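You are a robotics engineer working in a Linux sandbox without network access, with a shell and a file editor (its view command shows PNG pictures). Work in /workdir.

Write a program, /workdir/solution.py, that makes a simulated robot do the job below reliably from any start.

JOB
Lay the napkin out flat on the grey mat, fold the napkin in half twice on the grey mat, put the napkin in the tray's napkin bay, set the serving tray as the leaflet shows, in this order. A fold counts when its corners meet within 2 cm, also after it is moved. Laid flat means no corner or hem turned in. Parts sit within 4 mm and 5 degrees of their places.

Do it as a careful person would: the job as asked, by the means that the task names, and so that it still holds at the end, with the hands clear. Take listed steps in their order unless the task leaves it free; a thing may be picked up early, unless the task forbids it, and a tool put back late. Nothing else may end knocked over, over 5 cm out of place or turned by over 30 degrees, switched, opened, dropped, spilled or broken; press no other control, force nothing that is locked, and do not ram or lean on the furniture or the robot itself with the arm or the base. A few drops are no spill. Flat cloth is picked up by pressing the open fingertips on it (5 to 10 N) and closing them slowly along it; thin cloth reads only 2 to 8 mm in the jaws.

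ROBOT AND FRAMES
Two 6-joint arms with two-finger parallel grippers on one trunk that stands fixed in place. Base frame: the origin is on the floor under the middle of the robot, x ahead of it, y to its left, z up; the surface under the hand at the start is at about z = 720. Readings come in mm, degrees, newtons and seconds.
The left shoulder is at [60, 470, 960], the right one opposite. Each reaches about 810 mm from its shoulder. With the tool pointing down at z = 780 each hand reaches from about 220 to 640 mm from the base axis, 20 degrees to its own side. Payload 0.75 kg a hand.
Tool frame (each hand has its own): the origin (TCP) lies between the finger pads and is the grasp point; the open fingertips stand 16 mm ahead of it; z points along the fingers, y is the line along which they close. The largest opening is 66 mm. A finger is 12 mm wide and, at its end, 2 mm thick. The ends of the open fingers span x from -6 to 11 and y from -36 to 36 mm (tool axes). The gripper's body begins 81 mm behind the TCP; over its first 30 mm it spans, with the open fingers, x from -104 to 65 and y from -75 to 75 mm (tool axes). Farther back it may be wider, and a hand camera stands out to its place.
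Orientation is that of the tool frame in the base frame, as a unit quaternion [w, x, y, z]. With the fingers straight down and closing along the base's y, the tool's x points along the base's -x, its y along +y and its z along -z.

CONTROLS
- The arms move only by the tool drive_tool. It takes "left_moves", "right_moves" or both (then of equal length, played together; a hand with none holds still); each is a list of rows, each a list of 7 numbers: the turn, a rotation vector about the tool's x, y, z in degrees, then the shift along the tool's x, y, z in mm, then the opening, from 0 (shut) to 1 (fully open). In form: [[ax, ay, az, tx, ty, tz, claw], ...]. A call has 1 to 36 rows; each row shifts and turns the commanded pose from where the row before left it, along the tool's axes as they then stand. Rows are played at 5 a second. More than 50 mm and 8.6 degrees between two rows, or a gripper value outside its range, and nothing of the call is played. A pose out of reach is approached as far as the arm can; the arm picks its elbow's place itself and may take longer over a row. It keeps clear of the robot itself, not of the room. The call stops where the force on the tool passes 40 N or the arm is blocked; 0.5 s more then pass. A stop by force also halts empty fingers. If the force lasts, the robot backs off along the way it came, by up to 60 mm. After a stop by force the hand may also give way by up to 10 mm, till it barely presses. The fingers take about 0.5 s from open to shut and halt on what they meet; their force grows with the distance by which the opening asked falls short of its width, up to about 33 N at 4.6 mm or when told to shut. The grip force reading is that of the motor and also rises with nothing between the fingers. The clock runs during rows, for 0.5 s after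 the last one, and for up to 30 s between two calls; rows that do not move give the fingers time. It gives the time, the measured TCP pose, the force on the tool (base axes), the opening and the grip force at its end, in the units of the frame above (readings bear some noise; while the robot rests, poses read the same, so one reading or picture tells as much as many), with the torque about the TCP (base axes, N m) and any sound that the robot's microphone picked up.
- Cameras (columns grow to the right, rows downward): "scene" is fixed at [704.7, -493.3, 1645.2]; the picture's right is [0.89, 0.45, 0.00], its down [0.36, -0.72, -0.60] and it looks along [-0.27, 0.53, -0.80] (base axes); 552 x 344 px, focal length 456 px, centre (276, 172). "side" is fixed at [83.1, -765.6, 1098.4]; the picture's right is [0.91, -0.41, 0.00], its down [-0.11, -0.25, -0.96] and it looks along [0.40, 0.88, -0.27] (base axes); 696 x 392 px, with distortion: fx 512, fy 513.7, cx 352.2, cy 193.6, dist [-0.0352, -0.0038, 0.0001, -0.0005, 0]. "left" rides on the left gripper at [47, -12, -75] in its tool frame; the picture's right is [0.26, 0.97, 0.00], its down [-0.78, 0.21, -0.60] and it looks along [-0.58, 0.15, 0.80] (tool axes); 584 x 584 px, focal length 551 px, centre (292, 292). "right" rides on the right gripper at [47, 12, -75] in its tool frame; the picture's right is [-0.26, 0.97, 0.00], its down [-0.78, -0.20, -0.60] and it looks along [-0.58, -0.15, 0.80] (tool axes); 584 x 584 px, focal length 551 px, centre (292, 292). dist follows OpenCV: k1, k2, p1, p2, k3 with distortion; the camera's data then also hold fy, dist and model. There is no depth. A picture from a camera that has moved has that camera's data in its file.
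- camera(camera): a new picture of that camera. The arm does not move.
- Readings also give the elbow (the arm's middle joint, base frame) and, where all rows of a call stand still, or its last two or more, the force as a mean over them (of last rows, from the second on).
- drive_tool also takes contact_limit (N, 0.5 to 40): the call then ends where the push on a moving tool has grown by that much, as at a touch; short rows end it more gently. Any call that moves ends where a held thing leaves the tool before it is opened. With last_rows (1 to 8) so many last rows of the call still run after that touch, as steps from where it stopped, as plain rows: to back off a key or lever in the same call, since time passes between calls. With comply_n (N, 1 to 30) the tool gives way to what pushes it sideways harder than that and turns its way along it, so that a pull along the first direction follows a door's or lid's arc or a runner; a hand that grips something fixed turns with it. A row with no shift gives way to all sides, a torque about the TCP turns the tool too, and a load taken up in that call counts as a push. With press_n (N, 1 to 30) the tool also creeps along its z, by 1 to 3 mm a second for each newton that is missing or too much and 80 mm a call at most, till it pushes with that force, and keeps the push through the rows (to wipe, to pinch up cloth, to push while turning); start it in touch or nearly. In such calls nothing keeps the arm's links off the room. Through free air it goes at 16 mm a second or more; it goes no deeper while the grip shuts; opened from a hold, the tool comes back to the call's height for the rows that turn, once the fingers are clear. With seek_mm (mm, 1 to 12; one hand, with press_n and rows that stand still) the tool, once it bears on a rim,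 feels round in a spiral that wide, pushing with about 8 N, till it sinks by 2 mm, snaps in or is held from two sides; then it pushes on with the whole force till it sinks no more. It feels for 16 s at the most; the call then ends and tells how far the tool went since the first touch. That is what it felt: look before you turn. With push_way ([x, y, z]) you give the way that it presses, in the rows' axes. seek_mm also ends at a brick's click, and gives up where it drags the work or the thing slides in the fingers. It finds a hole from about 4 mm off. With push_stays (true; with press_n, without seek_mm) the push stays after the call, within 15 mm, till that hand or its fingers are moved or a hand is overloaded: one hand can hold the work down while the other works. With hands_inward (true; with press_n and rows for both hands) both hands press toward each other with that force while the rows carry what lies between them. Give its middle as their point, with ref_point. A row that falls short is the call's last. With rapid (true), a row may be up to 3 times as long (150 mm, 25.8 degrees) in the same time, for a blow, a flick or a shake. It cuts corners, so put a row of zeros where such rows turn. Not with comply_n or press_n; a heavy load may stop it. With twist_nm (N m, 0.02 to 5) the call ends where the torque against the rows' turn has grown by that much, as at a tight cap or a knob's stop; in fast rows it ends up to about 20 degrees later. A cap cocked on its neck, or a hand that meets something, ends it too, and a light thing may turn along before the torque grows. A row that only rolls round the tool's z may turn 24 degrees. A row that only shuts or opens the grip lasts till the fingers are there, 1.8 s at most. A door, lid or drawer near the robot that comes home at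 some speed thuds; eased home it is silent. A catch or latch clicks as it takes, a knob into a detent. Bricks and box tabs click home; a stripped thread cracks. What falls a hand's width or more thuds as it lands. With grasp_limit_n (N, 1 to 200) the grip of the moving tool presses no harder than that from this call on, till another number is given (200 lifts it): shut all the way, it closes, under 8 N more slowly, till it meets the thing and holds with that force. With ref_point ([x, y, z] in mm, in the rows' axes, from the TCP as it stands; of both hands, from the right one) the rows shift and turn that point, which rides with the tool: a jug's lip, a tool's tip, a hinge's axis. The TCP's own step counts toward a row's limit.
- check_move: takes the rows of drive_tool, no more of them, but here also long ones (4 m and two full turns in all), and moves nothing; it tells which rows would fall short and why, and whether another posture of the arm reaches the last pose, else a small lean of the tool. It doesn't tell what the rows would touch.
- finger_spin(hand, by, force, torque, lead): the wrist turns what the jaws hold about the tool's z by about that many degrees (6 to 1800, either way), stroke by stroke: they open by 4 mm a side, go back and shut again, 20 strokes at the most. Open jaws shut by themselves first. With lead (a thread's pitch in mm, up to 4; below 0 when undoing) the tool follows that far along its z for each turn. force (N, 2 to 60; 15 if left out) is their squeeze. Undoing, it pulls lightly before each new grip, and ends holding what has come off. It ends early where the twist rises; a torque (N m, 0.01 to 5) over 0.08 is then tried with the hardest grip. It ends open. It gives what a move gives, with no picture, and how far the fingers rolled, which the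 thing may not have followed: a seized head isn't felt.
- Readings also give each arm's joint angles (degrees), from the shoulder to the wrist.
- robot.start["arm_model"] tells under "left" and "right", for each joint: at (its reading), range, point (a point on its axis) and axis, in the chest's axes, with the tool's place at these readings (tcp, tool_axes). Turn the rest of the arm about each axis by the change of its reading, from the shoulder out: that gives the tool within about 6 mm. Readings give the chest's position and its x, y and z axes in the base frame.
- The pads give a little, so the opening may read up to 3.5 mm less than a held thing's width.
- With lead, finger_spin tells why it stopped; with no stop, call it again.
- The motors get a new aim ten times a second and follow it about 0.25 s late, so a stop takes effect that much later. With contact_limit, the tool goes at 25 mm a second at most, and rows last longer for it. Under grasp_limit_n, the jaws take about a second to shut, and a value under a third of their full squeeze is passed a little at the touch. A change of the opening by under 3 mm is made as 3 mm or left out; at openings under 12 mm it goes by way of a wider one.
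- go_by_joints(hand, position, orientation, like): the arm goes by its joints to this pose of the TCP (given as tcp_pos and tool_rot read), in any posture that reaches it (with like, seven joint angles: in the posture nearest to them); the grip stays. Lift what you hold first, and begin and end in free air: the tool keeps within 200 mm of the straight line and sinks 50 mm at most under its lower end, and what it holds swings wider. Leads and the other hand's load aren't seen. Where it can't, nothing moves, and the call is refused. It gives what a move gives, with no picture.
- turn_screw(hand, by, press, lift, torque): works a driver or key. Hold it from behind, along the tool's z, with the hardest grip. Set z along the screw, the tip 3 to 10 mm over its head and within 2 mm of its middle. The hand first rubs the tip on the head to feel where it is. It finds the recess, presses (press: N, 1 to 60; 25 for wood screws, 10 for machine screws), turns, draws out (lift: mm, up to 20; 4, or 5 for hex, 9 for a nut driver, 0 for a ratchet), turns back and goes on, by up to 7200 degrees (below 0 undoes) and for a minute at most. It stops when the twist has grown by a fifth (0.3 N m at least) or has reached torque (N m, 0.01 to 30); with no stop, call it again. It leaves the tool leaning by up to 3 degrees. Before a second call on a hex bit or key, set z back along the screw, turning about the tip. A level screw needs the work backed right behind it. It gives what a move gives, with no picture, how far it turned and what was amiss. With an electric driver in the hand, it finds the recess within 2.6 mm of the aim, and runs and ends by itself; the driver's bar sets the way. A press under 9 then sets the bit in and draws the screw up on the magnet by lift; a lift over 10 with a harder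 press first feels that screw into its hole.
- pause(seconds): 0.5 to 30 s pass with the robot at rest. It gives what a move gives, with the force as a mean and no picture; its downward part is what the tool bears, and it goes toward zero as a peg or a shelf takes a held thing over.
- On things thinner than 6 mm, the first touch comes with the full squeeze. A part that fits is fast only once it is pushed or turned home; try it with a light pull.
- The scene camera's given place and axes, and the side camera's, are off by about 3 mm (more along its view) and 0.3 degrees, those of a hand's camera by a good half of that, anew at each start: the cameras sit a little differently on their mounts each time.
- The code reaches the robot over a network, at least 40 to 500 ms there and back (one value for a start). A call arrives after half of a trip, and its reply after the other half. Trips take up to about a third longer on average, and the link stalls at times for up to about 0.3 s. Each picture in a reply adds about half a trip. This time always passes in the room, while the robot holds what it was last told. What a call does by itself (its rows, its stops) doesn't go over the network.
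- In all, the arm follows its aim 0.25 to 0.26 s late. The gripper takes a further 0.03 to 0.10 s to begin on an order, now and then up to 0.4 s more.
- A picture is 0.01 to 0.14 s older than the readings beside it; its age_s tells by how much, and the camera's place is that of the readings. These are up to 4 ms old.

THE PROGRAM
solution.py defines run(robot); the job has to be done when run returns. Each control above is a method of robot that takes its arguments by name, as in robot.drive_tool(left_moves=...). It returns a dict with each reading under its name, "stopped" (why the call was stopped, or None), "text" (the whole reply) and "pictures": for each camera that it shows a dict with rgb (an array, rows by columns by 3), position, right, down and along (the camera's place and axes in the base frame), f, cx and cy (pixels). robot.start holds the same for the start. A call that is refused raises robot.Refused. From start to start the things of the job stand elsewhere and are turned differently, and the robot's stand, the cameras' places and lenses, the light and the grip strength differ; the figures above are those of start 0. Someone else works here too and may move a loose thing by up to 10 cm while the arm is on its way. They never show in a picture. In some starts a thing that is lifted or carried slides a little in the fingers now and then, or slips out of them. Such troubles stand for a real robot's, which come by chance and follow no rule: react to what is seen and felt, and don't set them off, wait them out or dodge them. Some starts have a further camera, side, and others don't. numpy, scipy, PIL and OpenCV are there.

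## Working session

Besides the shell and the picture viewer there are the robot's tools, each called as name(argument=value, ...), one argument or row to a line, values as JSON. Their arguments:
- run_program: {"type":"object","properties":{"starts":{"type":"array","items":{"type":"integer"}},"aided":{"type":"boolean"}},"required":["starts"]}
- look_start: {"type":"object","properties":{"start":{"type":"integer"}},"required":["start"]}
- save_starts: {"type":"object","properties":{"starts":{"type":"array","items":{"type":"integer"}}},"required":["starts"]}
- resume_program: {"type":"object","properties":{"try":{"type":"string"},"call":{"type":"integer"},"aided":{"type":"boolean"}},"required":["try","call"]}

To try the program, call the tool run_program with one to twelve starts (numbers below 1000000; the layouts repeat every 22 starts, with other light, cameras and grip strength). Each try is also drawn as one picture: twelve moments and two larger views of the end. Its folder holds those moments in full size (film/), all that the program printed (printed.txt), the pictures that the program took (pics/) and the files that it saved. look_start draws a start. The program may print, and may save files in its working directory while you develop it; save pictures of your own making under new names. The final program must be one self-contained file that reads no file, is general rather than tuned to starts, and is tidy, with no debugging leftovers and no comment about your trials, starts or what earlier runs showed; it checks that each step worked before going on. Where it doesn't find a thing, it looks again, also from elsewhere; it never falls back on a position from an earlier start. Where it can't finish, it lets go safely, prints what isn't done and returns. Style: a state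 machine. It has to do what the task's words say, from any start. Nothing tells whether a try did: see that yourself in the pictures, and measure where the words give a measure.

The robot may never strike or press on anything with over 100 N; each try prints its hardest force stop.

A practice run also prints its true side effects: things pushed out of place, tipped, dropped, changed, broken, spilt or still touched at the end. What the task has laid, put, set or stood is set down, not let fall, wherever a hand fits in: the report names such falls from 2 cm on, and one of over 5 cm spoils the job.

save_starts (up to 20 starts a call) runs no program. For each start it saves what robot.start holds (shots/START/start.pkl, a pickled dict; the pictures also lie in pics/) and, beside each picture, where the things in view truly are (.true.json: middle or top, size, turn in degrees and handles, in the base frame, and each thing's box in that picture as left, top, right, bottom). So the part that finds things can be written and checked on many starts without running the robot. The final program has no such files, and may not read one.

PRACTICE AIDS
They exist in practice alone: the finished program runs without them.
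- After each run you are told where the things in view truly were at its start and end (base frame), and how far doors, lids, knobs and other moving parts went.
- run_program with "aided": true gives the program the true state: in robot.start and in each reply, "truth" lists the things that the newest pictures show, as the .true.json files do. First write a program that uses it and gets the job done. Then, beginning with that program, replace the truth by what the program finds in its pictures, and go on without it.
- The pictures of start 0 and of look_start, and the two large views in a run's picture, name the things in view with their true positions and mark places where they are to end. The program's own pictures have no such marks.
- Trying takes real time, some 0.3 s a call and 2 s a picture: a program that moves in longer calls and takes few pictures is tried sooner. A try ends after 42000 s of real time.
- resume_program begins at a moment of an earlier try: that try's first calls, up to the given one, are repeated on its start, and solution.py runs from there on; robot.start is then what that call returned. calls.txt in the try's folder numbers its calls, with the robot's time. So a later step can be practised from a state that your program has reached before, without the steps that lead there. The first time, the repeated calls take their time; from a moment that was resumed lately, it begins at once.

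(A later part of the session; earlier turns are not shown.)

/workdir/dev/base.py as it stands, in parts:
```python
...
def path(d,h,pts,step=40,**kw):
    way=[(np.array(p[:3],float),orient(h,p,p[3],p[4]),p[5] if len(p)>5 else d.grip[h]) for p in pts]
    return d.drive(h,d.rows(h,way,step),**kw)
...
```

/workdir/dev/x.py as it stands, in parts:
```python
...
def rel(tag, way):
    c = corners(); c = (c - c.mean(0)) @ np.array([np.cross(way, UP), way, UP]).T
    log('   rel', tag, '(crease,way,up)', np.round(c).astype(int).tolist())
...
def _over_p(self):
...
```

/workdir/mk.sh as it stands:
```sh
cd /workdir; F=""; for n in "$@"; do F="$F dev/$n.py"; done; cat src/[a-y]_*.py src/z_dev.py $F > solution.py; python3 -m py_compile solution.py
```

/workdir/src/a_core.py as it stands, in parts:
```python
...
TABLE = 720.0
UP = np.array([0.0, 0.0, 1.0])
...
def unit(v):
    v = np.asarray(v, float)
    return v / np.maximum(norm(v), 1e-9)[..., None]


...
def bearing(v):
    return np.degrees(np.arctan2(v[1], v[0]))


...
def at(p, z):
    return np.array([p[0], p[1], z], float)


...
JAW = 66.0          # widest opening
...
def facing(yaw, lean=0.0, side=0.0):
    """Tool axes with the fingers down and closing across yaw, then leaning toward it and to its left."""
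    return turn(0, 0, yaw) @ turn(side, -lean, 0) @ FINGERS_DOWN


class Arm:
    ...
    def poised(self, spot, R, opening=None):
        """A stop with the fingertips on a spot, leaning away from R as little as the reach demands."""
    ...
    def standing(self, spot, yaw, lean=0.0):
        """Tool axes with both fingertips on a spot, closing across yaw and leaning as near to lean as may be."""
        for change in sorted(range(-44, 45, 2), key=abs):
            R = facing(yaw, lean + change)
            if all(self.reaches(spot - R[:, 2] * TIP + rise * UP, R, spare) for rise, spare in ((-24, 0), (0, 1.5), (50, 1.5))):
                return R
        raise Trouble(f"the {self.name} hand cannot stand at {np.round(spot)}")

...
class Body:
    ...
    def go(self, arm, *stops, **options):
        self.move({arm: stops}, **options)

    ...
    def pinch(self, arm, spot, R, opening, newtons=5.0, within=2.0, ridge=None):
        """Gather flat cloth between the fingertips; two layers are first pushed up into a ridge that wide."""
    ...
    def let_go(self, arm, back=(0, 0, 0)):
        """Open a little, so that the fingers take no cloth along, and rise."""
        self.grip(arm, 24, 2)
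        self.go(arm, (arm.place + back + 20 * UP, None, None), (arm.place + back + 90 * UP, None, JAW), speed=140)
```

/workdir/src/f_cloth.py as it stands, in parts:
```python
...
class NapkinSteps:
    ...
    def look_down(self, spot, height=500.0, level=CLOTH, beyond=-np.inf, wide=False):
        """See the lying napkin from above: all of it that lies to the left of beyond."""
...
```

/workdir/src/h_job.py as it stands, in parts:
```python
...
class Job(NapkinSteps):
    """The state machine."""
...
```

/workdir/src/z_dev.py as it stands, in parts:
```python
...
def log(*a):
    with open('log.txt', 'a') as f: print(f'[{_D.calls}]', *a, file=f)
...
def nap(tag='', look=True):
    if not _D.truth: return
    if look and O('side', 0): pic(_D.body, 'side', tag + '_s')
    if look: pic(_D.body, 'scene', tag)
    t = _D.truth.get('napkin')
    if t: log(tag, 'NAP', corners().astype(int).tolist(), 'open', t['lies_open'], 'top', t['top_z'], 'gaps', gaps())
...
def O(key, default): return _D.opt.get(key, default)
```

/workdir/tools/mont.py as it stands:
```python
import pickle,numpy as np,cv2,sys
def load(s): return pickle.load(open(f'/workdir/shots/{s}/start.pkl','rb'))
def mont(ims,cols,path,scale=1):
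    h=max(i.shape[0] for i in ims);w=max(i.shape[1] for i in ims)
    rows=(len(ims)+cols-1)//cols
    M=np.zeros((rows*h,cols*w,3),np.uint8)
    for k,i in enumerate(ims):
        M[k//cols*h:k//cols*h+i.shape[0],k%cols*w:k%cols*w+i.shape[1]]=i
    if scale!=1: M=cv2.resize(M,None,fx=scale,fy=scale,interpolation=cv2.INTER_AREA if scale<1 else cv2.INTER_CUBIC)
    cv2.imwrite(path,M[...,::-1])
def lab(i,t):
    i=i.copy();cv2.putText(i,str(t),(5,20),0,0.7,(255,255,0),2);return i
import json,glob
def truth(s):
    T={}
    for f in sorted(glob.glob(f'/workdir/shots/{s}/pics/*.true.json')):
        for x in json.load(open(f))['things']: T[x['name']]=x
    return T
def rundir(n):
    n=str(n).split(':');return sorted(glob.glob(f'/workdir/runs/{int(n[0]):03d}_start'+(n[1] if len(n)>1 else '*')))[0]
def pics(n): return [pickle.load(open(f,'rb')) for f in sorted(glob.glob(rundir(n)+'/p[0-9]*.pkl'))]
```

```bash
cd /workdir && cat src/d_cloth_sight.py; sed -n '/def stow/,$p' src_130/f_cloth.py; cat tools/row.py tools/f2.sh tools/q.py
```

```text
# ------------------------------------------------------- seeing the napkin

NAPKIN = 372.0      # length of a hem
CHECK = NAPKIN / 12.5   # period of its pattern


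def redness(rgb):
    r, g, b = np.moveaxis(rgb / (rgb.sum(-1, keepdims=True) + 40), -1, 0)
    return r - g - 1.6 * np.abs(g - b - 0.004) - np.maximum(g - b - 0.025, 0)


def checks(red):
    """The red checks of the napkin and the pink ones that adjoin them."""
    pink = cv2.morphologyEx((red > 0.028).astype(np.uint8), cv2.MORPH_OPEN, disc(3))
    strong = cv2.morphologyEx((red > 0.085).astype(np.uint8), cv2.MORPH_OPEN, disc(3))
    _, labels = cv2.connectedComponents(pink)
    return np.isin(labels, np.unique(labels[(strong > 0) & (pink > 0)])).astype(np.uint8)


def outline_in(view, distance):
    """Where a picture shows the napkin (1), something else (0) or nothing that can be told (-1)."""
    per_mm = view.focal[0] / distance
    mask = cv2.morphologyEx(checks(redness(balanced(view))), cv2.MORPH_CLOSE, disc(24 * per_mm))
    mask = cv2.dilate(mask, disc(6 * per_mm)).astype(np.int8)
    mask[view.free() == 0] = -1
    return mask


def sample(image, pixels, outside):
    u = np.round(pixels).astype(int)
    inside = (u >= 0).all(-1) & (u < image.shape[1::-1]).all(-1)
    return np.where(inside, image[np.where(inside, u[..., 1], 0), np.where(inside, u[..., 0], 0)], outside)


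class Hanging:
    """The lower end of the hanging napkin, carved out by its outlines in several views."""

    def __init__(self, views, grip):
        self.views = views
        self.masks = [outline_in(view, norm(view.eye[:2] - grip[:2])) for view in views]
        span = np.arange(-170, 171, 4.0)
        grid = np.stack(np.meshgrid(grip[0] + span, grip[1] + span, np.arange(max(grip[2] - 600, TABLE + 40), grip[2] - 80, 4.0),
                                    indexing="ij"), -1)
        votes = np.array([sample(mask, view.project(grid), -1) for view, mask in zip(views, self.masks)])
        labels, count = ndimage.label((votes != 0).all(0) & ((votes > 0).sum(0) >= 2), np.ones((3, 3, 3)))
        if not count:
            raise Trouble("the napkin is not seen hanging from the hand")
        sizes = np.bincount(labels.ravel())[1:]
        self.tip = self.lowest(grid[np.isin(labels, 1 + np.flatnonzero(sizes > 0.05 * sizes.max()))])
        # Seen edge-on, the very tip is too thin to show, so one view may miss it.
        self.tip = self.lowest(grid[(norm(grid - self.tip) < 38) & ((votes > 0).sum(0) >= 2)])
        self.sure = all(sample(mask, view.project(self.tip - 12 * UP), -1) >= 0 for view, mask in zip(views, self.masks))

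    @staticmethod
    def lowest(points):
        points = points[points[:, 2] < points[:, 2].min() + 3]
        return points[np.argmin(norm(points - np.median(points, 0)))] + UP

    def section(self, height):
        """The middle of the napkin that far above its tip, and the way from there to one of its hems."""
        middle = self.tip
        for level in np.linspace(0, height, int(height / 6) + 1)[1:]:
            middle = at(middle, self.tip[2] + level)
            acrosses, middles, halves = [], [], []
            steps = np.arange(-level * 1.5 - 15, level * 1.5 + 15)
            for view, mask in zip(self.views, self.masks):
                across = unit(np.cross(UP, middle - view.eye))
                runs, count = ndimage.label(sample(mask, view.project(middle + steps[:, None] * across), -1) > 0)
                if count:
                    run = steps[runs == runs[runs > 0][np.argmin(np.abs(steps[runs > 0]))]]
                    acrosses.append(across[:2])
                    middles.append(run.mean())
                    halves.append(max(np.ptp(run) / 2 - 3, 0))
            if len(acrosses) < 2:
                raise Trouble("the napkin's tip is not seen clearly")
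            middle = middle + at(np.linalg.lstsq(acrosses, middles, rcond=None)[0], 0)
        ways = np.array([heading(a) for a in range(0, 180, 3)])
        shares = np.abs(ways[:, :2] @ np.transpose(acrosses))
        lengths = np.minimum(shares @ halves / (shares ** 2).sum(1), 1.1 * height)
        best = np.argmin(norm(shares * lengths[:, None] - halves))
        return middle, ways[best] * lengths[best]


class Lying:
    """The outline and pattern of the napkin where it lies, from views above it."""

    def __init__(self, views, level=TABLE + 1):
        self.level, points = level, plan(level)
        images = [balanced(view) for view in views]
        self.red = mosaic(views, map(redness, images), points)
        pink, strong = (cv2.morphologyEx((self.red > least).astype(np.uint8), cv2.MORPH_OPEN, disc(3))
                        for least in (0.026, 0.085))
        pink &= cv2.dilate(strong, disc(44 / CELL))
        labels, _ = ndimage.label(cv2.morphologyEx(pink, cv2.MORPH_CLOSE, disc(34 / CELL)))
        sizes = np.bincount(labels.ravel(), minlength=2)[1:] * CELL ** 2
        if sizes.max() < 0.04 * NAPKIN ** 2:
            raise Trouble("the napkin is not seen")
        self.mask = self.with_white_checks(labels == 1 + sizes.argmax(), mosaic(views, [rgb.min(-1) for rgb in images], points))
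        self.share = self.mask.sum() * CELL ** 2 / NAPKIN ** 2
        self.points = points[self.mask]
        self.outline = points[self.mask & ~ndimage.binary_erosion(self.mask)]
        self.hidden = points[self.mask & ndimage.binary_dilation(np.isnan(self.red), iterations=3)]
        middle, size, yaw = cv2.minAreaRect(self.outline[:, :2].astype(np.float32))
        self.frame = Frame(middle, wrap(yaw, 90), np.array(size if abs(wrap(yaw, 180)) < 45 else size[::-1]) + CELL)

    @staticmethod
    def with_white_checks(mask, light):
        """Add the light patches on the border of the coloured checks, unless they reach far out as the table does."""
        gap = ndimage.distance_transform_edt(~mask) * CELL
        ring = (gap > 14) & (gap < 30) & np.isfinite(light)
        total, weight = (cv2.GaussianBlur(np.where(ring, layer, 0).astype(np.float32), (0, 0), 10 / CELL) for layer in (light, 1))
        patches, _ = ndimage.label((gap > 0) & (light * weight > 1.3 * total))
        mask = mask | ~np.isin(patches, [0, *np.unique(patches[gap > 20])])
        labels, _ = ndimage.label(cv2.morphologyEx(mask.astype(np.uint8), cv2.MORPH_OPEN, disc(3)))
        return ndimage.binary_fill_holes(labels == 1 + np.bincount(labels.ravel())[1:].argmax())

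    def depth(self, spots):
        """How far inside the outline the spots lie."""
        cells = np.moveaxis(np.asarray(spots)[..., :2] - PLAN_CORNER, -1, 0) / CELL
        return ndimage.map_coordinates(ndimage.distance_transform_edt(self.mask) * CELL, cells.reshape(2, -1), order=1)

    def stripes(self, spot, yaws, reach=36.0):
        """Strength and phase, as complex numbers, of the stripes that cross each yaw round a spot."""
        offsets, red = self.points - at(spot, self.level), np.nan_to_num(np.clip(self.red[self.mask], 0, 0.25))
        near = norm(offsets) < reach
        weights = np.cos(norm(offsets[near]) / reach * np.pi / 2)
        red = (red[near] - np.average(red[near], weights=weights)) * weights / weights.sum()
        return np.exp(-2j * np.pi / CHECK * np.array([heading(yaw) for yaw in yaws]) @ offsets[near].T) @ red

    def corner(self, outward):
        """The corner that points about that way: its place, the ways of its hems and how much is cut off it."""
        point = self.outline[np.argmax(self.outline @ heading(outward))]
        near = self.points[norm(self.points - point) < 50]
        inward = bearing(near.mean(0) - point)
        yaws = inward - 45 + np.arange(-30.0, 31.0)
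        strength = np.abs(self.stripes(near.mean(0), yaws)) + np.abs(self.stripes(near.mean(0), yaws + 90))
        hems = np.array([heading(yaws[strength.argmax()] + angle) for angle in (0, 90)])
        place = at((np.min(near @ hems.T, 0) - CELL / 2) @ hems, self.level)
        return place, hems, norm(self.outline - place).min()

    def corners(self):
        return np.array([self.corner(self.frame.yaw + angle)[0] for angle in (-135, -45, 45, 135)])

    def align(self, yaw):
        """Take the side that is nearest to that yaw for the frame's x axis."""
        quarters = round((yaw - self.frame.yaw) / 90)
        self.frame = Frame(self.frame.middle, self.frame.yaw + 90 * quarters, np.roll(self.frame.size, quarters))
        return self.frame
    def stow(self):
        """Take the folded napkin by its fold and draw it over the tray's rim into the bay."""
        body, left, frame, bay = self.body, self.left, self.square.frame, self.bay
        spot = frame.place(0, -frame.size[1] / 2 + O('in3', 16), CLOTH)
        body.pinch(left, spot, left.standing(spot, frame.yaw), O('open3', 56), 2, within=4)
        nap('pinched3')  #D
        rim = bay.size[1] / 2

        def stop(y, height):
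            return left.poised(bay.place(0, y, TABLE + height), facing(bay.yaw))

        body.go(left, left.poised(at(spot, TABLE + 50), left.pose[1]), stop(rim + 10, O('h3', 75)), stop(rim - 70, O('h3', 75)), speed=70)
        nap('over')  #D
        body.go(left, stop(-30, 50), stop(-rim + 42, 20), speed=70)
        nap('in')  #D
        body.let_go(left)
        self.look_down(bay.middle, 400, BAY_FLOOR + 4)
        nap('stowed', False)  #D
        return None
"""row.py "runs" start "items" "(centre)" "(box)" [N]: one row a run; item = tag[:k] (fixed camera crop), tag! (hand picture) or @state[:k] (top mosaic)"""
import sys,subprocess;sys.path.insert(0,'/workdir/tools')
from geo import *
runs,start,items,C,box=sys.argv[1:6];N=int(sys.argv[6]) if len(sys.argv)>6 else 250;rows=[];S=lib();C=np.array(eval(C),float)
for r in runs.split():
    rid=r if ':' in r else f'{r}:{start}';P=pics(rid);ims=[]
    for it in items.split():
        tag,k=(it+':0').split(':')[:2];k=int(k);im=np.zeros((N,N,3),np.uint8)
        if tag[0]=='@':
            if subprocess.run(['python3','/workdir/tools/st.py',str([(rid,tag[1:],k)]),str(N),box,'1'],capture_output=True).returncode==0:
                im=cv2.resize(cv2.imread('/workdir/view/m.png')[:,:,::-1].copy(),(N,N))
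            ims.append(im);continue
        Q=[p for p in P if p['tag']==tag]
        if k<len(Q):
            p=Q[k]
            if p['cam'] in('left','right'): im=cv2.resize(p['rgb'][::-1,::-1].copy(),(N,N),interpolation=cv2.INTER_AREA)
            else:
                v=mkview(S,p);c=v.project(C);s=N/(420*v.focal[0]/np.linalg.norm(C-v.eye))
                im=cv2.warpAffine(p['rgb'],np.array([[s,0,N/2-s*c[0]],[0,s,N/2-s*c[1]]]),(N,N),flags=cv2.INTER_CUBIC);n=tr(p,'napkin')
                for j,q in enumerate(v.project(np.array(n['own_corners'])) if n else []):
                    q=((q-c)*s+N/2).astype(int);cv2.circle(im,tuple(map(int,q)),3,(0,255,255),1);cv2.putText(im,str(j),(int(q[0])+4,int(q[1])),0,0.45,(0,255,255),1)
        cv2.putText(im,f"{rid} {tag} {k}",(3,N-6),0,0.45,(255,255,0),1);ims.append(im)
    rows.append(np.hstack(ims))
cv2.imwrite('/workdir/view/m.png',np.vstack(rows)[:,:,::-1])
# f2.sh runs... : options and corner gaps
for r in "$@"; do for d in /workdir/runs/${r}_*; do echo -n "$(basename $d) "; grep -h -E "options|gaps|pinch |!!|Error|STOP|SHORT" $d/log.txt | sed -E "s/^\[[0-9]+\] *//; s/options.*pkl',?//; s/NAP.*gaps//; s/pinch .* w ([0-9.]+) F.*/w \1/; s/['{}]//g; s/, /,/g" | grep -v '^seen' | tr '\n' '|'; echo; done; done
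"""q.py BEGIN "[(run,start,state,k,{opts}),...]" {all} : write plan.json and list the resume calls"""
import sys,glob,json,os,shutil
Q=[]
for r,s,st,k,*o in eval(sys.argv[2]):
    f=sorted(glob.glob(f'/workdir/runs/{r:03d}_start{s}/s[0-9]*_{st}.pkl'))[k]; Q.append(dict(start=s,state=f,**({'begin':sys.argv[1]} if sys.argv[1]!='-' else {}),**(o[0] if o else {})))
    print(f'{r:03d}_start{s}',int(os.path.basename(f)[1:5]))
json.dump(dict(all=eval(sys.argv[3]) if len(sys.argv)>3 else {'troubles':0},queue=Q),open('/workdir/plan.json','w')); shutil.rmtree('/workdir/var'); os.mkdir('/workdir/var')
```

```bash
cd /workdir && sh mk.sh main x && python3 tools/q.py over_p "[(142,6,'pivot',0,dict(in_v=93,to_v=93,h=150,to_u=15,first=30,last=-45)),(142,6,'pivot',0,dict(in_v=70,to_v=70,h=150,to_u=15,first=30,last=-45)),(142,6,'pivot',0,dict(in_v=47,to_v=36,h=160,to_u=10,first=30,last=-45))]" "{'troubles':0,'side':1}"
```

```text
142_start6 229
142_start6 229
142_start6 229
```

resume_program(
  try="142_start6",
  call=229,
  aided=true,
)

```text
start 6: the program ran to its end; ended at 477 s after 31 calls; force stops 0; side effects: none; picture: runs/145_start6/film.png
truly, at the start (base frame, mm): napkin middle [356.0, -28.0, 747.0], its own corners [[263.0, 68.0, 727.0], [301.0, -100.0, 727.0], [350.0, -38.0, 797.0], [444.0, 70.0, 727.0]], 21% lying open; grey mat top [518.0, 370.0, 720.0], turned -90.0 degrees; tray's napkin bay top [345.0, -21.0, 726.0], turned -89.0 degrees; serving tray middle [385.0, -20.0, 730.0], turned -89.0 degrees; oil cruet middle [603.0, -199.0, 767.0], turned 83.0 degrees; yellow stopper middle [549.0, -279.0, 733.0], turned 86.0 degrees; salt pot middle [442.0, -247.0, 743.0], turned -38.0 degrees; blue lid middle [480.0, -364.0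, 732.0], turned -91.0 degrees; oregano pot middle [357.0, -249.0, 743.0], turned -5.0 degrees; green lid middle [341.0, -349.0, 732.0], turned -11.0 degrees; pepper pot middle [275.0, -221.0, 743.0], turned 3.0 degrees; black lid middle [250.0, -316.0, 732.0], turned 95.0 degrees; caper jar middle [443.0, -525.0, 753.0], turned -90.0 degrees; olive oil tin middle [312.0, -525.0, 740.0], turned 0.0 degrees; sea salt box middle [533.0, -520.0, 740.0], turned -86.0 degrees; shipping label middle [593.0, -645.0, 795.0], turned -90.0 degrees
truly, at the end (base frame, mm): napkin middle [451.0, 561.0, 728.0], its own corners [[527.0, 621.0, 721.0], [447.0, 559.0, 747.0], [441.0, 556.0, 755.0], [530.0, 611.0, 721.0]], 22% lying open; grey mat top [518.0, 370.0, 720.0], turned -90.0 degrees; tray's napkin bay top [345.0, -21.0, 726.0], turned -89.0 degrees; serving tray middle [385.0, -20.0, 730.0], turned -89.0 degrees; oil cruet middle [603.0, -199.0, 767.0], turned 83.0 degrees; yellow stopper middle [549.0, -279.0, 733.0], turned 86.0 degrees; salt pot middle [442.0, -247.0, 743.0], turned -38.0 degrees; blue lid middle [480.0, -364.0, 732.0], turned -91.0 degrees; oregano pot middle [357.0, -249.0, 743.0], turned -5.0 degrees; green lid middle [341.0, -349.0, 732.0], turned -11.0 degrees; pepper pot middle [275.0, -221.0, 743.0], turned 3.0 degrees; black lid middle [250.0, -316.0, 732.0], turned 95.0 degrees; folded t-shirt middle [423.0, 802.0, 751.0], turned -88.0 degrees; olive oil tin middle [312.0, -525.0, 740.0], turned 0.0 degrees; folded t-shirt middle [419.0, 806.0, 730.0], turned -91.0 degrees; caper jar middle [443.0, -525.0, 753.0], turned -90.0 degrees
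```

resume_program(
  try="142_start6",
  call=229,
  aided=true,
)

```text
start 6: the program ran to its end; ended at 476 s after 33 calls; force stops 0; side effects: none; picture: runs/146_start6/film.png
truly, at the start (base frame, mm): napkin middle [356.0, -28.0, 747.0], its own corners [[263.0, 68.0, 727.0], [301.0, -100.0, 727.0], [350.0, -38.0, 797.0], [444.0, 70.0, 727.0]], 21% lying open; grey mat top [518.0, 370.0, 720.0], turned -90.0 degrees; tray's napkin bay top [345.0, -21.0, 726.0], turned -89.0 degrees; serving tray middle [385.0, -20.0, 730.0], turned -89.0 degrees; oil cruet middle [603.0, -199.0, 767.0], turned 83.0 degrees; yellow stopper middle [549.0, -279.0, 733.0], turned 86.0 degrees; salt pot middle [442.0, -247.0, 743.0], turned -38.0 degrees; blue lid middle [480.0, -364.0, 732.0], turned -91.0 degrees; oregano pot middle [357.0, -249.0, 743.0], turned -5.0 degrees; green lid middle [341.0, -349.0, 732.0], turned -11.0 degrees; pepper pot middle [275.0, -221.0, 743.0], turned 3.0 degrees; black lid middle [250.0, -316.0, 732.0], turned 95.0 degrees; caper jar middle [443.0, -525.0, 753.0], turned -90.0 degrees; olive oil tin middle [312.0, -525.0, 740.0], turned 0.0 degrees; sea salt box middle [533.0, -520.0, 740.0], turned -86.0 degrees; shipping label middle [593.0, -645.0, 795.0], turned -90.0 degrees
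truly, at the end (base frame, mm): napkin middle [459.0, 563.0, 727.0], its own corners [[532.0, 626.0, 721.0], [518.0, 588.0, 738.0], [527.0, 570.0, 731.0], [533.0, 616.0, 720.0]], 22% lying open; grey mat top [518.0, 370.0, 720.0], turned -90.0 degrees; tray's napkin bay top [345.0, -21.0, 726.0], turned -89.0 degrees; serving tray middle [385.0, -20.0, 730.0], turned -89.0 degrees; oil cruet middle [603.0, -199.0, 767.0], turned 83.0 degrees; yellow stopper middle [549.0, -279.0, 733.0], turned 86.0 degrees; salt pot middle [442.0, -247.0, 743.0], turned -38.0 degrees; blue lid middle [480.0, -364.0, 732.0], turned -91.0 degrees; oregano pot middle [357.0, -249.0, 743.0], turned -5.0 degrees; green lid middle [341.0, -349.0, 732.0], turned -11.0 degrees; pepper pot middle [275.0, -221.0, 743.0], turned 3.0 degrees; black lid middle [250.0, -316.0, 732.0], turned 95.0 degrees; folded t-shirt middle [424.0, 804.0, 751.0], turned -88.0 degrees; olive oil tin middle [312.0, -525.0, 740.0], turned 0.0 degrees; folded t-shirt middle [421.0, 808.0, 730.0], turned -91.0 degrees; caper jar middle [443.0, -525.0, 753.0], turned -90.0 degrees
```

resume_program(
  try="142_start6",
  call=229,
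  aided=true,
)

```text
start 6: the program ran to its end; ended at 490 s after 31 calls; force stops 0; side effects: none; picture: runs/147_start6/film.png
truly, at the start (base frame, mm): napkin middle [356.0, -28.0, 747.0], its own corners [[263.0, 68.0, 727.0], [301.0, -100.0, 727.0], [350.0, -38.0, 797.0], [444.0, 70.0, 727.0]], 21% lying open; grey mat top [518.0, 370.0, 720.0], turned -90.0 degrees; tray's napkin bay top [345.0, -21.0, 726.0], turned -89.0 degrees; serving tray middle [385.0, -20.0, 730.0], turned -89.0 degrees; oil cruet middle [603.0, -199.0, 767.0], turned 83.0 degrees; yellow stopper middle [549.0, -279.0, 733.0], turned 86.0 degrees; salt pot middle [442.0, -247.0, 743.0], turned -38.0 degrees; blue lid middle [480.0, -364.0, 732.0], turned -91.0 degrees; oregano pot middle [357.0, -249.0, 743.0], turned -5.0 degrees; green lid middle [341.0, -349.0, 732.0], turned -11.0 degrees; pepper pot middle [275.0, -221.0, 743.0], turned 3.0 degrees; black lid middle [250.0, -316.0, 732.0], turned 95.0 degrees; caper jar middle [443.0, -525.0, 753.0], turned -90.0 degrees; olive oil tin middle [312.0, -525.0, 740.0], turned 0.0 degrees; sea salt box middle [533.0, -520.0, 740.0], turned -86.0 degrees; shipping label middle [593.0, -645.0, 795.0], turned -90.0 degrees
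truly, at the end (base frame, mm): napkin middle [469.0, 558.0, 727.0], its own corners [[529.0, 622.0, 721.0], [530.0, 694.0, 721.0], [540.0, 684.0, 737.0], [530.0, 614.0, 720.0]], 23% lying open; grey mat top [518.0, 370.0, 720.0], turned -90.0 degrees; tray's napkin bay top [345.0, -21.0, 726.0], turned -89.0 degrees; serving tray middle [385.0, -20.0, 730.0], turned -89.0 degrees; oil cruet middle [603.0, -199.0, 767.0], turned 83.0 degrees; yellow stopper middle [549.0, -279.0, 733.0], turned 86.0 degrees; salt pot middle [442.0, -247.0, 743.0], turned -38.0 degrees; blue lid middle [480.0, -364.0, 732.0], turned -91.0 degrees; oregano pot middle [357.0, -249.0, 743.0], turned -5.0 degrees; green lid middle [341.0, -349.0, 732.0], turned -11.0 degrees; pepper pot middle [275.0, -221.0, 743.0], turned 3.0 degrees; black lid middle [250.0, -316.0, 732.0], turned 95.0 degrees; folded t-shirt middle [424.0, 802.0, 751.0], turned -88.0 degrees; olive oil tin middle [312.0, -525.0, 740.0], turned 0.0 degrees; folded t-shirt middle [420.0, 806.0, 730.0], turned -91.0 degrees; caper jar middle [443.0, -525.0, 753.0], turned -90.0 degrees
```

```bash
cd /workdir && sh tools/f2.sh 145 146 147; grep -h rel runs/14[567]_*/log.txt; python3 tools/row.py "145 146 147" 6 "pinched top top_s down free @over_p" "(450,480,770)" "(320,620,420,720)" 260
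```

```text
145_start6  begin: over_p,in_v: 93,to_v: 93,h: 150,to_u: 15,first: 30,last: -45|ridge  [364,11,366,9,375,355]|w 4.0|pinched  [362,10,364,9,373,353]|top  [252,9,253,9,260,245]|down  [105,10,111,11,114,102]|pinch w 3.8 F [10.1 -0.5 28.1]|free  [104,10,110,10,113,101]|
146_start6  begin: over_p,in_v: 70,to_v: 70,h: 150,to_u: 15,first: 30,last: -45|ridge  [367,9,368,8,376,359]|pinch w 7.4 F jam|w 2.9|pinched  [372,9,372,9,381,363]|top  [250,33,249,8,256,243]|down  [64,21,61,9,66,61]|pinch w 2.7 F [10.9  0.  26.9]|free  [43,21,47,10,57,36]|
147_start6  begin: over_p,in_v: 47,to_v: 36,h: 160,to_u: 10,first: 30,last: -45|ridge  [369,9,369,9,378,360]|w 3.6|pinched  [365,9,366,8,374,357]|top  [243,10,247,8,253,237]|down  [38,10,47,8,48,36]|pinch w 3.2 F [10.1 -0.9 28.5]|free  [72,21,72,8,64,80]|
[229]    rel start (crease,way,up) [[5, 190, 0], [-2, -181, 1], [-7, -191, 0], [4, 181, 0]]
[248]    rel pinched (crease,way,up) [[18, 185, -8], [-16, -176, 9], [-20, -186, 7], [18, 176, -8]]
[254]    rel down (crease,way,up) [[43, 32, -17], [-40, -24, 17], [-49, -29, 16], [46, 21, -17]]
[260]    rel end (crease,way,up) [[41, 34, -15], [-39, -28, 11], [-45, -31, 19], [44, 24, -15]]
[229]    rel start (crease,way,up) [[5, 190, 0], [-2, -181, 1], [-7, -191, 0], [4, 181, 0]]
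[250]    rel pinched (crease,way,up) [[22, 189, 0], [-20, -180, 1], [-22, -189, 0], [21, 180, 0]]
[256]    rel down (crease,way,up) [[17, 20, -21], [-22, -6, 23], [-12, -25, 19], [18, 11, -21]]
[262]    rel end (crease,way,up) [[5, 26, -6], [-10, -12, 10], [-1, -30, 4], [6, 16, -8]]
[229]    rel start (crease,way,up) [[5, 190, 0], [-2, -181, 1], [-7, -191, 0], [4, 181, 0]]
[248]    rel pinched (crease,way,up) [[18, 186, 0], [-18, -178, 1], [-18, -187, -1], [18, 178, 0]]
[254]    rel down (crease,way,up) [[1, 10, -20], [-1, -5, 15], [-2, -8, 25], [2, 2, -21]]
[260]    rel end (crease,way,up) [[-3, -31, -4], [-2, 41, -4], [8, 30, 12], [-2, -39, -5]]
```

View /workdir/view/m.png

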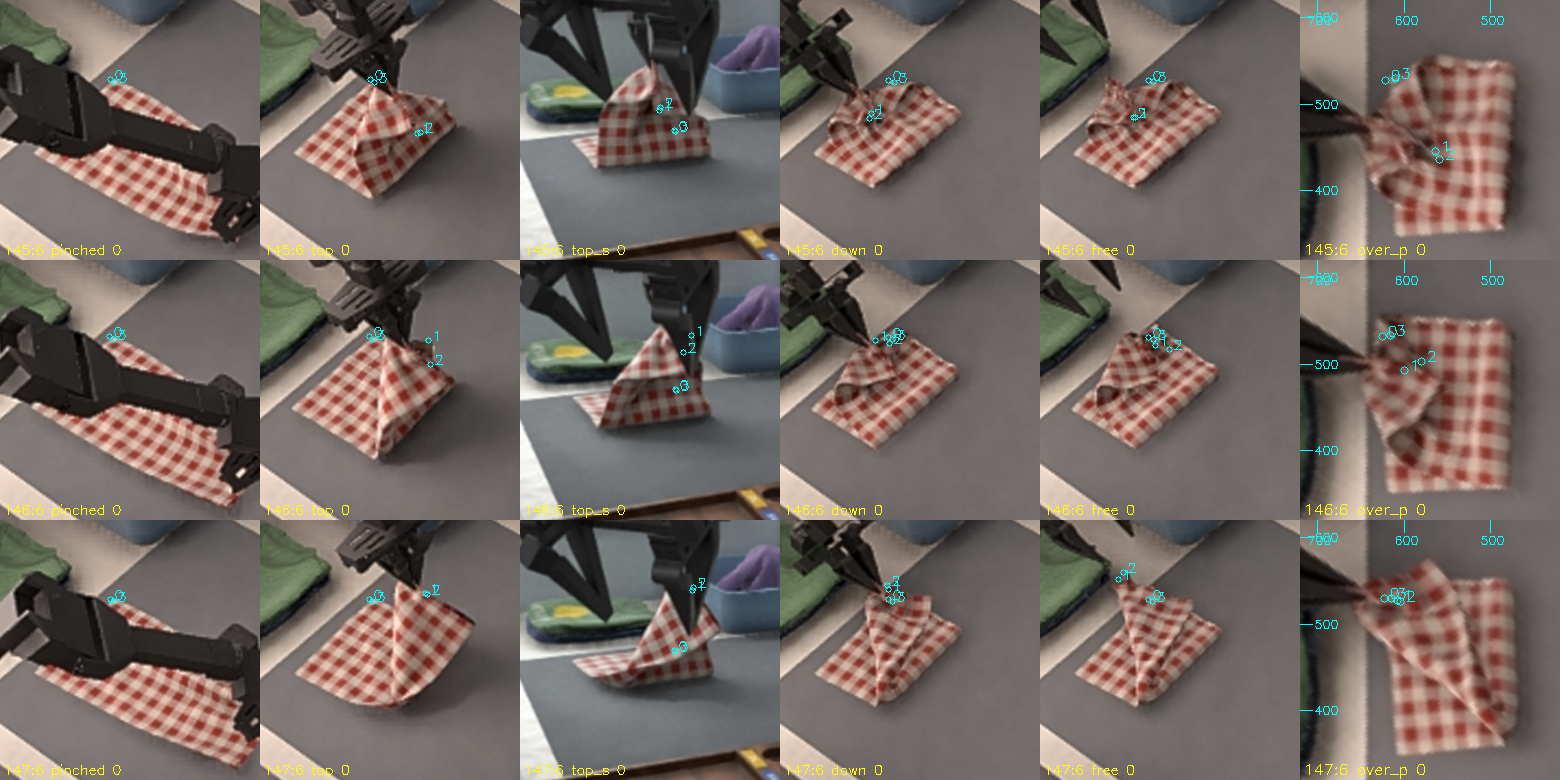

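```bash
cd /workdir && sh tools/f2.sh 118 119 120 121 122 123 124 | cut -c1-420; python3 - <<'E'
import sys;sys.path.insert(0,'/workdir/tools')
from geo import *
for r in ('122:6','123:6','124:6'):
    try: print(r,[(p['tag'],p['state']) for p in pics(r)])
    except Exception as e: print(r,e)
E
```

```text
118_start6 |ridge  [340,14,348,5,354,335]|STOP drive_tool stopped in row 13 (left hand): the held thing left the tool; the commanded pose is now the measured one|w 3.6|pinched  [308,22,328,2,330,305]|hang2  [47,34,19,13,29,36]|square  [50,40,9,1,10,49]|
119_start6  open2: 48|ridge  [333,13,342,4,346,329]|STOP drive_tool stopped in row 9 (left hand): the held thing left the tool; the commanded pose is now the measured one|w 2.7|pinched  [297,20,317,1,317,297]|hang2  [56,22,24,13,36,45]|square  [41,33,19,4,20,37]|
120_start6  first2: 0,bias2: 6|w 9.1|pinched  [321,13,331,3,334,318]|hang2  [61,38,39,31,68,41]|square  [35,40,32,35,53,48]|
121_start6  in2: 174,first2: 0,open2: 44,scale: 1.35,runs: 1.1|w 2.5|pinched  [365,10,367,7,373,358]|hang2  [50,56,22,15,23,57]|laid2  [57,66,9,17,16,70]|square  [57,66,9,17,16,70]|
122_start6  in2: 10,first2: 0,open2: 44,scale: 1.35,runs: 1.1|w 2.3|pinched  [332,29,359,7,358,333]|hang2  [105,303,349,235,230,158]|laid2  [106,64,277,232,112,215]|square  [106,63,276,232,112,215]|
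123_start6  n2: 12,ridge: 26|ridge  [341,9,342,8,350,332]|w 3.0|pinched  [299,13,307,5,313,294]|hang2  [44,19,22,15,37,31]|laid2  [15,21,4,12,11,25]|square  [17,22,4,11,11,25]|
124_start6 |ridge  [343,11,346,8,354,335]|w 2.7|pinched  [307,15,316,5,322,301]|hang2  [59,14,54,3,55,57]|laid2  [32,18,26,5,22,32]|square  [33,18,26,5,23,33]|w 2.5|pinched3  [31,17,26,3,23,32]|over  [24,17,23,4,23,26]|in  [22,15,20,5,22,24]|stowed  [21,15,18,4,20,22]|
122:6 [('pinched', 'fold_second'), ('hang2', 'fold_second'), ('laid2', 'fold_second'), ('down', 'check_square'), ('down', 'check_square')]
123:6 [('ridge', 'fold_second'), ('pinched', 'fold_second'), ('hang2', 'fold_second'), ('laid2', 'fold_second'), ('down', 'check_square'), ('down', 'check_square')]
124:6 [('ridge', 'fold_second'), ('pinched', 'fold_second'), ('hang2', 'fold_second'), ('laid2', 'fold_second'), ('down', 'check_square'), ('down', 'check_square'), ('pinched3', 'stow'), ('over', 'stow'), ('in', 'stow'), ('down', 'stow'), ('down', 'stow')]
```

```bash
cd /workdir && python3 tools/row.py "118 119 123 124" 6 "pinched hang2 laid2 @check_square over in" "(430,380,770)" "(260,560,200,500)" 260; sed -n '/def fold_second/,/def check_square/p' src_130/f_cloth.py
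```

```text
    def fold_second(self):
        """Pinch the strip's middle, lift it and draw it down taut toward the tray."""
        body, left = self.body, self.left
        corners = self.strip.corners()
        along = unit(corners[2] - corners[1])
        across = np.cross(along, UP)
        spot = corners[1:3].mean(0) - across * O('in2', NAPKIN / 4)
        body.pinch(left, spot + along * O('bias2', 0), left.standing(spot, bearing(across)), O('open2', JAW), O('n2', 12), first=O('first2', JAW))
        nap('pinched')  #D
        end = np.array([np.clip(self.bay.middle[0], self.mat.corners[:, 0].min() + 125, 520), self.clear_edge() + 35, TABLE])
        back = heading(90)

        def stop(run, height, pitch):
            return left.poised(end + back * run + UP * height, facing(O('yaw2', 0), 0, pitch * np.cos(np.radians(O('yaw2', 0)))))

        body.go(left, left.poised(at(spot, TABLE + 100), left.pose[1]), left.poised(at(spot, TABLE + 215), left.pose[1]),
                stop(370, 215, 0), speed=110)
        body.wait(0.5)
        nap('hang2')  #D
        body.go(left, *[stop(*key) for key in O('lay2', ((340, 170, 10), (250, 145, 25), (140, 110, 38), (60, 60, 40), (0, 14, 40)))], speed=90)
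        nap('laid2')  #D
        if not left.holds:
            raise Trouble("the napkin slipped from the hand")
        body.let_go(left, -back * 15)
        self.napkin_place = end + back * NAPKIN / 4
        return "check_square"

    def check_square(self):
```

View /workdir/view/m.png

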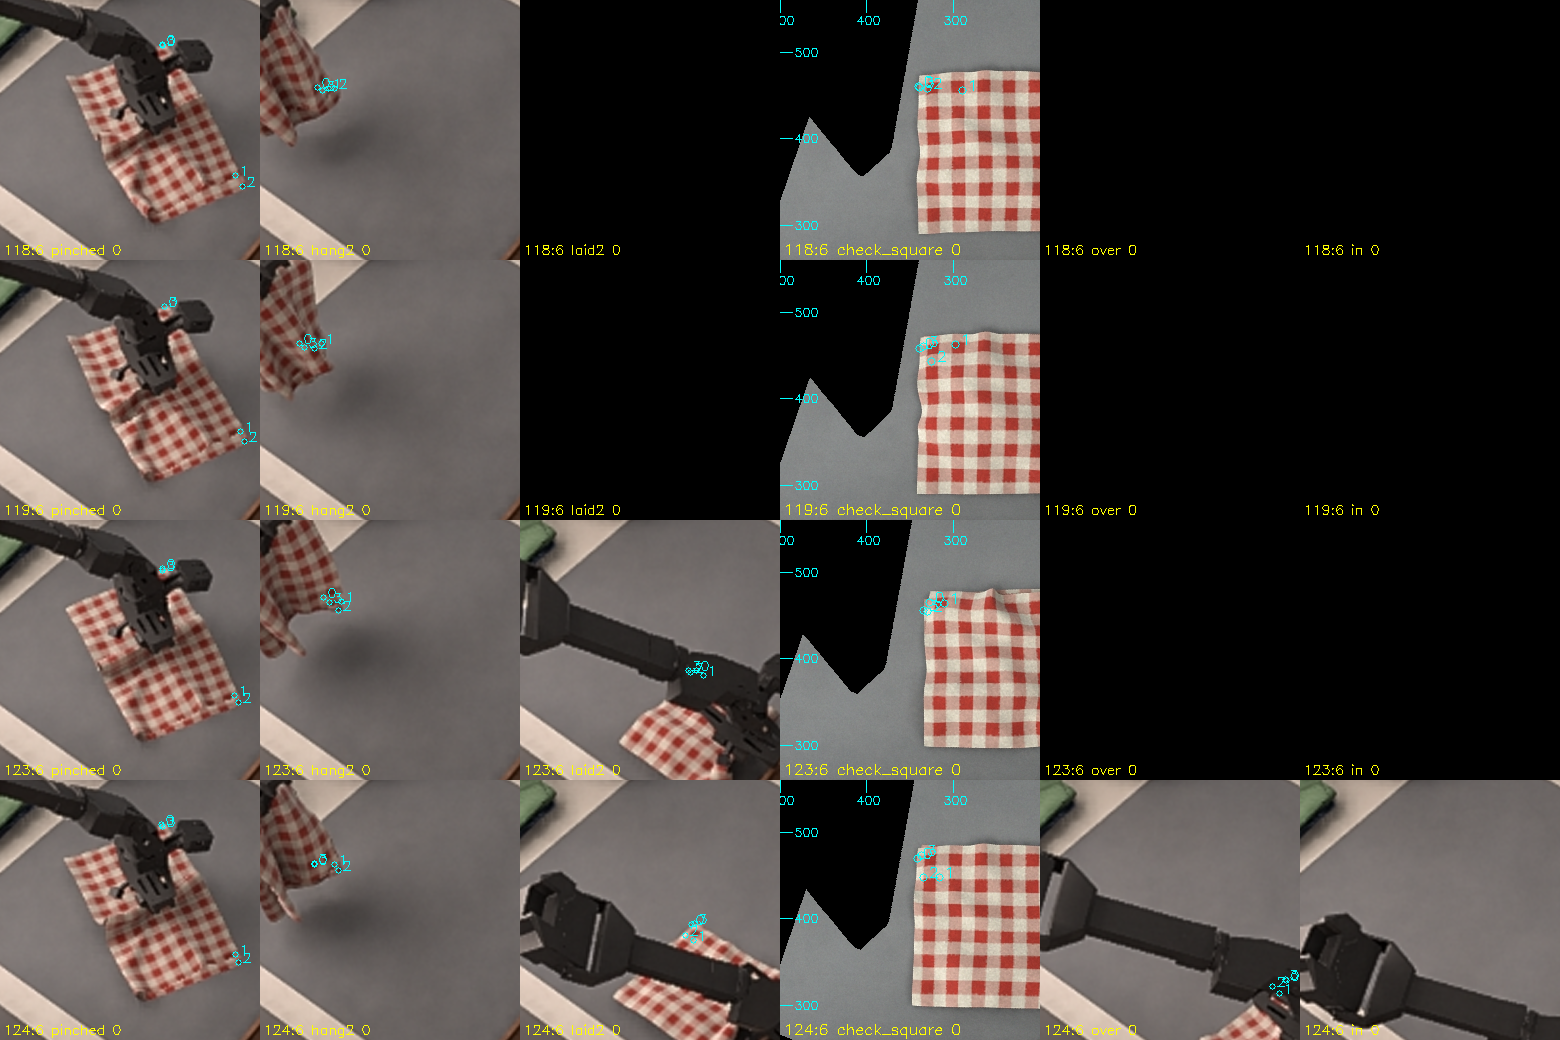

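```bash
cd /workdir && cat >> dev/x.py <<'E'
def _hang(self):
    body, left = self.body, self.left
    corners = self.strip.corners()
    way = unit(corners[1] + corners[0] - corners[2] - corners[3]); across = np.cross(UP, way)
    spot = corners.mean(0) + across * O('off', 0) + way * O('bias', 0)
    rel('start', way)
    body.pinch(left, spot, left.standing(spot, bearing(across)), O('open2', JAW), O('n2', 12), ridge=O('ridge', 26))
    nap('pinched'); rel('pinched', way)
    def stop(run, height, pitch): return left.poised(at(spot + way * run, TABLE + height), facing(bearing(across), 0, pitch))
    keys = O('keys', ((0, 100, 0), (0, 205, 0), (-110, 205, 0), (-80, 165, 10), (0, 140, 25), (90, 105, 38), (170, 60, 40), (225, 14, 40)))
    body.go(left, *[stop(*k) for k in keys[:3]], speed=O('speed', 100)); nap('top'); rel('top', way)
    body.go(left, *[stop(*k) for k in keys[3:5]], speed=O('speed', 100)); nap('past')
    body.go(left, *[stop(*k) for k in keys[5:]], speed=O('speed', 100)); nap('laid'); rel('laid', way)
    body.let_go(left, way * 15)
    self.look_down(spot + way * (keys[-1][0] - 90), 400, beyond=np.inf); rel('end', way)
    return 'flap'
Job.hang = _hang
def _rehang(self):
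    body, left = self.body, self.left
    C, P, P2, C2 = self.strip.corners(); u = unit(C2 - C)
    _over_p(self)
    napkin = self.look_down((C2 + P2) / 2 - u * 100, 400, beyond=np.inf)
    mid = (C2 + P2) / 2; length = -np.percentile((napkin.outline - mid) @ u, 8); log('   rel length', round(length))
    way = -u; across = np.cross(UP, way); spot = mid - u * (length - O('in3', 14))
    body.pinch(left, spot, left.standing(spot, bearing(u)), 56, 3, within=4)
    nap('pinched3'); rel('pinched3', way)
    def stop(run, height, pitch): return left.poised(at(spot + way * run, TABLE + height), facing(bearing(u), pitch))
    keys = O('keys', ((-20, 80, 0), (-90, 170, 0), (-150, 205, 0), (-110, 170, -10), (-30, 140, -25), (60, 105, -35), (140, 60, -35), (195, 14, -35)))
    body.go(left, *[stop(*k) for k in keys[:3]], speed=100); nap('top3'); rel('top3', way)
    body.go(left, *[stop(*k) for k in keys[3:]], speed=100); nap('laid3'); rel('laid3', way)
    body.let_go(left, way * 15)
    self.look_down(spot + way * (keys[-1][0] - 90), 400, beyond=np.inf); rel('end', way)
    return 'flap'
Job.rehang = _rehang
E
sh mk.sh main x && python3 tools/q.py - "[(142,6,'pivot',0,dict(keys=((0,60,0),(0,120,0),(40,152,0),(90,160,10),(150,145,20),(200,110,30),(235,65,40),(255,16,40)))),(142,6,'pivot',0,dict(begin='hang')),(142,6,'pivot',0,dict(begin='rehang',in_v=93,to_v=93,h=120,to_u=70,first=30,last=-45))]" "{'troubles':0,'side':1}"
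```

```text
142_start6 229
142_start6 229
142_start6 229
```

resume_program(
  try="142_start6",
  call=229,
  aided=true,
)

```text
start 6: the program ran to its end; ended at 488 s after 24 calls; force stops 0; side effects: none; picture: runs/148_start6/film.png
truly, at the start (base frame, mm): napkin middle [356.0, -28.0, 747.0], its own corners [[263.0, 68.0, 727.0], [301.0, -100.0, 727.0], [350.0, -38.0, 797.0], [444.0, 70.0, 727.0]], 21% lying open; grey mat top [518.0, 370.0, 720.0], turned -90.0 degrees; tray's napkin bay top [345.0, -21.0, 726.0], turned -89.0 degrees; serving tray middle [385.0, -20.0, 730.0], turned -89.0 degrees; oil cruet middle [603.0, -199.0, 767.0], turned 83.0 degrees; yellow stopper middle [549.0, -279.0, 733.0], turned 86.0 degrees; salt pot middle [442.0, -247.0, 743.0], turned -38.0 degrees; blue lid middle [480.0, -364.0, 732.0], turned -91.0 degrees; oregano pot middle [357.0, -249.0, 743.0], turned -5.0 degrees; green lid middle [341.0, -349.0, 732.0], turned -11.0 degrees; pepper pot middle [275.0, -221.0, 743.0], turned 3.0 degrees; black lid middle [250.0, -316.0, 732.0], turned 95.0 degrees; caper jar middle [443.0, -525.0, 753.0], turned -90.0 degrees; olive oil tin middle [312.0, -525.0, 740.0], turned 0.0 degrees; sea salt box middle [533.0, -520.0, 740.0], turned -86.0 degrees; shipping label middle [593.0, -645.0, 795.0], turned -90.0 degrees
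truly, at the end (base frame, mm): napkin middle [443.0, 431.0, 724.0], its own corners [[529.0, 584.0, 721.0], [530.0, 281.0, 721.0], [525.0, 265.0, 721.0], [530.0, 582.0, 721.0]], 42% lying open; grey mat top [518.0, 370.0, 720.0], turned -90.0 degrees; tray's napkin bay top [345.0, -21.0, 726.0], turned -89.0 degrees; serving tray middle [385.0, -20.0, 730.0], turned -89.0 degrees; oil cruet middle [603.0, -199.0, 767.0], turned 83.0 degrees; yellow stopper middle [549.0, -279.0, 733.0], turned 86.0 degrees; salt pot middle [442.0, -247.0, 743.0], turned -38.0 degrees; blue lid middle [480.0, -364.0, 732.0], turned -91.0 degrees; oregano pot middle [357.0, -249.0, 743.0], turned -5.0 degrees; green lid middle [341.0, -349.0, 732.0], turned -11.0 degrees; pepper pot middle [275.0, -221.0, 743.0], turned 3.0 degrees; black lid middle [250.0, -316.0, 732.0], turned 95.0 degrees; folded t-shirt middle [421.0, 799.0, 751.0], turned -89.0 degrees; olive oil tin middle [312.0, -525.0, 740.0], turned 0.0 degrees; folded t-shirt middle [418.0, 803.0, 730.0], turned -91.0 degrees; caper jar middle [443.0, -525.0, 753.0], turned -90.0 degrees
pivot: the fingers gathered no cloth
```

resume_program(
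  try="142_start6",
  call=229,
  aided=true,
)

```text
start 6: the program ran to its end; ended at 481 s after 24 calls; force stops 0; side effects: none; picture: runs/149_start6/film.png
truly, at the start (base frame, mm): napkin middle [356.0, -28.0, 747.0], its own corners [[263.0, 68.0, 727.0], [301.0, -100.0, 727.0], [350.0, -38.0, 797.0], [444.0, 70.0, 727.0]], 21% lying open; grey mat top [518.0, 370.0, 720.0], turned -90.0 degrees; tray's napkin bay top [345.0, -21.0, 726.0], turned -89.0 degrees; serving tray middle [385.0, -20.0, 730.0], turned -89.0 degrees; oil cruet middle [603.0, -199.0, 767.0], turned 83.0 degrees; yellow stopper middle [549.0, -279.0, 733.0], turned 86.0 degrees; salt pot middle [442.0, -247.0, 743.0], turned -38.0 degrees; blue lid middle [480.0, -364.0, 732.0], turned -91.0 degrees; oregano pot middle [357.0, -249.0, 743.0], turned -5.0 degrees; green lid middle [341.0, -349.0, 732.0], turned -11.0 degrees; pepper pot middle [275.0, -221.0, 743.0], turned 3.0 degrees; black lid middle [250.0, -316.0, 732.0], turned 95.0 degrees; caper jar middle [443.0, -525.0, 753.0], turned -90.0 degrees; olive oil tin middle [312.0, -525.0, 740.0], turned 0.0 degrees; sea salt box middle [533.0, -520.0, 740.0], turned -86.0 degrees; shipping label middle [593.0, -645.0, 795.0], turned -90.0 degrees
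truly, at the end (base frame, mm): napkin middle [447.0, 439.0, 725.0], its own corners [[538.0, 585.0, 722.0], [535.0, 292.0, 721.0], [528.0, 276.0, 721.0], [538.0, 590.0, 721.0]], 42% lying open; grey mat top [518.0, 370.0, 720.0], turned -90.0 degrees; tray's napkin bay top [345.0, -21.0, 726.0], turned -89.0 degrees; serving tray middle [385.0, -20.0, 730.0], turned -89.0 degrees; oil cruet middle [603.0, -199.0, 767.0], turned 83.0 degrees; yellow stopper middle [549.0, -279.0, 733.0], turned 86.0 degrees; salt pot middle [442.0, -247.0, 743.0], turned -38.0 degrees; blue lid middle [480.0, -364.0, 732.0], turned -91.0 degrees; oregano pot middle [357.0, -249.0, 743.0], turned -5.0 degrees; green lid middle [341.0, -349.0, 732.0], turned -11.0 degrees; pepper pot middle [275.0, -221.0, 743.0], turned 3.0 degrees; black lid middle [250.0, -316.0, 732.0], turned 95.0 degrees; folded t-shirt middle [421.0, 799.0, 751.0], turned -89.0 degrees; folded t-shirt middle [418.0, 803.0, 730.0], turned -91.0 degrees; olive oil tin middle [312.0, -525.0, 740.0], turned 0.0 degrees; caper jar middle [443.0, -525.0, 753.0], turned -90.0 degrees
hang: the fingers gathered no cloth
```

resume_program(
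  try="142_start6",
  call=229,
  aided=true,
)

```text
start 6: the program ran to its end; ended at 483 s after 24 calls; force stops 0; side effects: none; picture: runs/150_start6/film.png
truly, at the start (base frame, mm): napkin middle [356.0, -28.0, 747.0], its own corners [[263.0, 68.0, 727.0], [301.0, -100.0, 727.0], [350.0, -38.0, 797.0], [444.0, 70.0, 727.0]], 21% lying open; grey mat top [518.0, 370.0, 720.0], turned -90.0 degrees; tray's napkin bay top [345.0, -21.0, 726.0], turned -89.0 degrees; serving tray middle [385.0, -20.0, 730.0], turned -89.0 degrees; oil cruet middle [603.0, -199.0, 767.0], turned 83.0 degrees; yellow stopper middle [549.0, -279.0, 733.0], turned 86.0 degrees; salt pot middle [442.0, -247.0, 743.0], turned -38.0 degrees; blue lid middle [480.0, -364.0, 732.0], turned -91.0 degrees; oregano pot middle [357.0, -249.0, 743.0], turned -5.0 degrees; green lid middle [341.0, -349.0, 732.0], turned -11.0 degrees; pepper pot middle [275.0, -221.0, 743.0], turned 3.0 degrees; black lid middle [250.0, -316.0, 732.0], turned 95.0 degrees; caper jar middle [443.0, -525.0, 753.0], turned -90.0 degrees; olive oil tin middle [312.0, -525.0, 740.0], turned 0.0 degrees; sea salt box middle [533.0, -520.0, 740.0], turned -86.0 degrees; shipping label middle [593.0, -645.0, 795.0], turned -90.0 degrees
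truly, at the end (base frame, mm): napkin middle [443.0, 436.0, 722.0], its own corners [[536.0, 617.0, 721.0], [511.0, 256.0, 724.0], [518.0, 247.0, 721.0], [534.0, 613.0, 721.0]], 50% lying open; tray's napkin bay top [345.0, -21.0, 726.0], turned -89.0 degrees; serving tray middle [385.0, -20.0, 730.0], turned -89.0 degrees; oil cruet middle [603.0, -199.0, 767.0], turned 83.0 degrees; yellow stopper middle [549.0, -279.0, 733.0], turned 86.0 degrees; salt pot middle [442.0, -247.0, 743.0], turned -38.0 degrees; blue lid middle [480.0, -364.0, 732.0], turned -91.0 degrees; oregano pot middle [357.0, -249.0, 743.0], turned -5.0 degrees; green lid middle [341.0, -349.0, 732.0], turned -11.0 degrees; pepper pot middle [275.0, -221.0, 743.0], turned 3.0 degrees; black lid middle [250.0, -316.0, 732.0], turned 95.0 degrees; olive oil tin middle [312.0, -525.0, 740.0], turned 0.0 degrees; caper jar middle [443.0, -525.0, 753.0], turned -90.0 degrees
rehang: the fingers gathered no cloth
```

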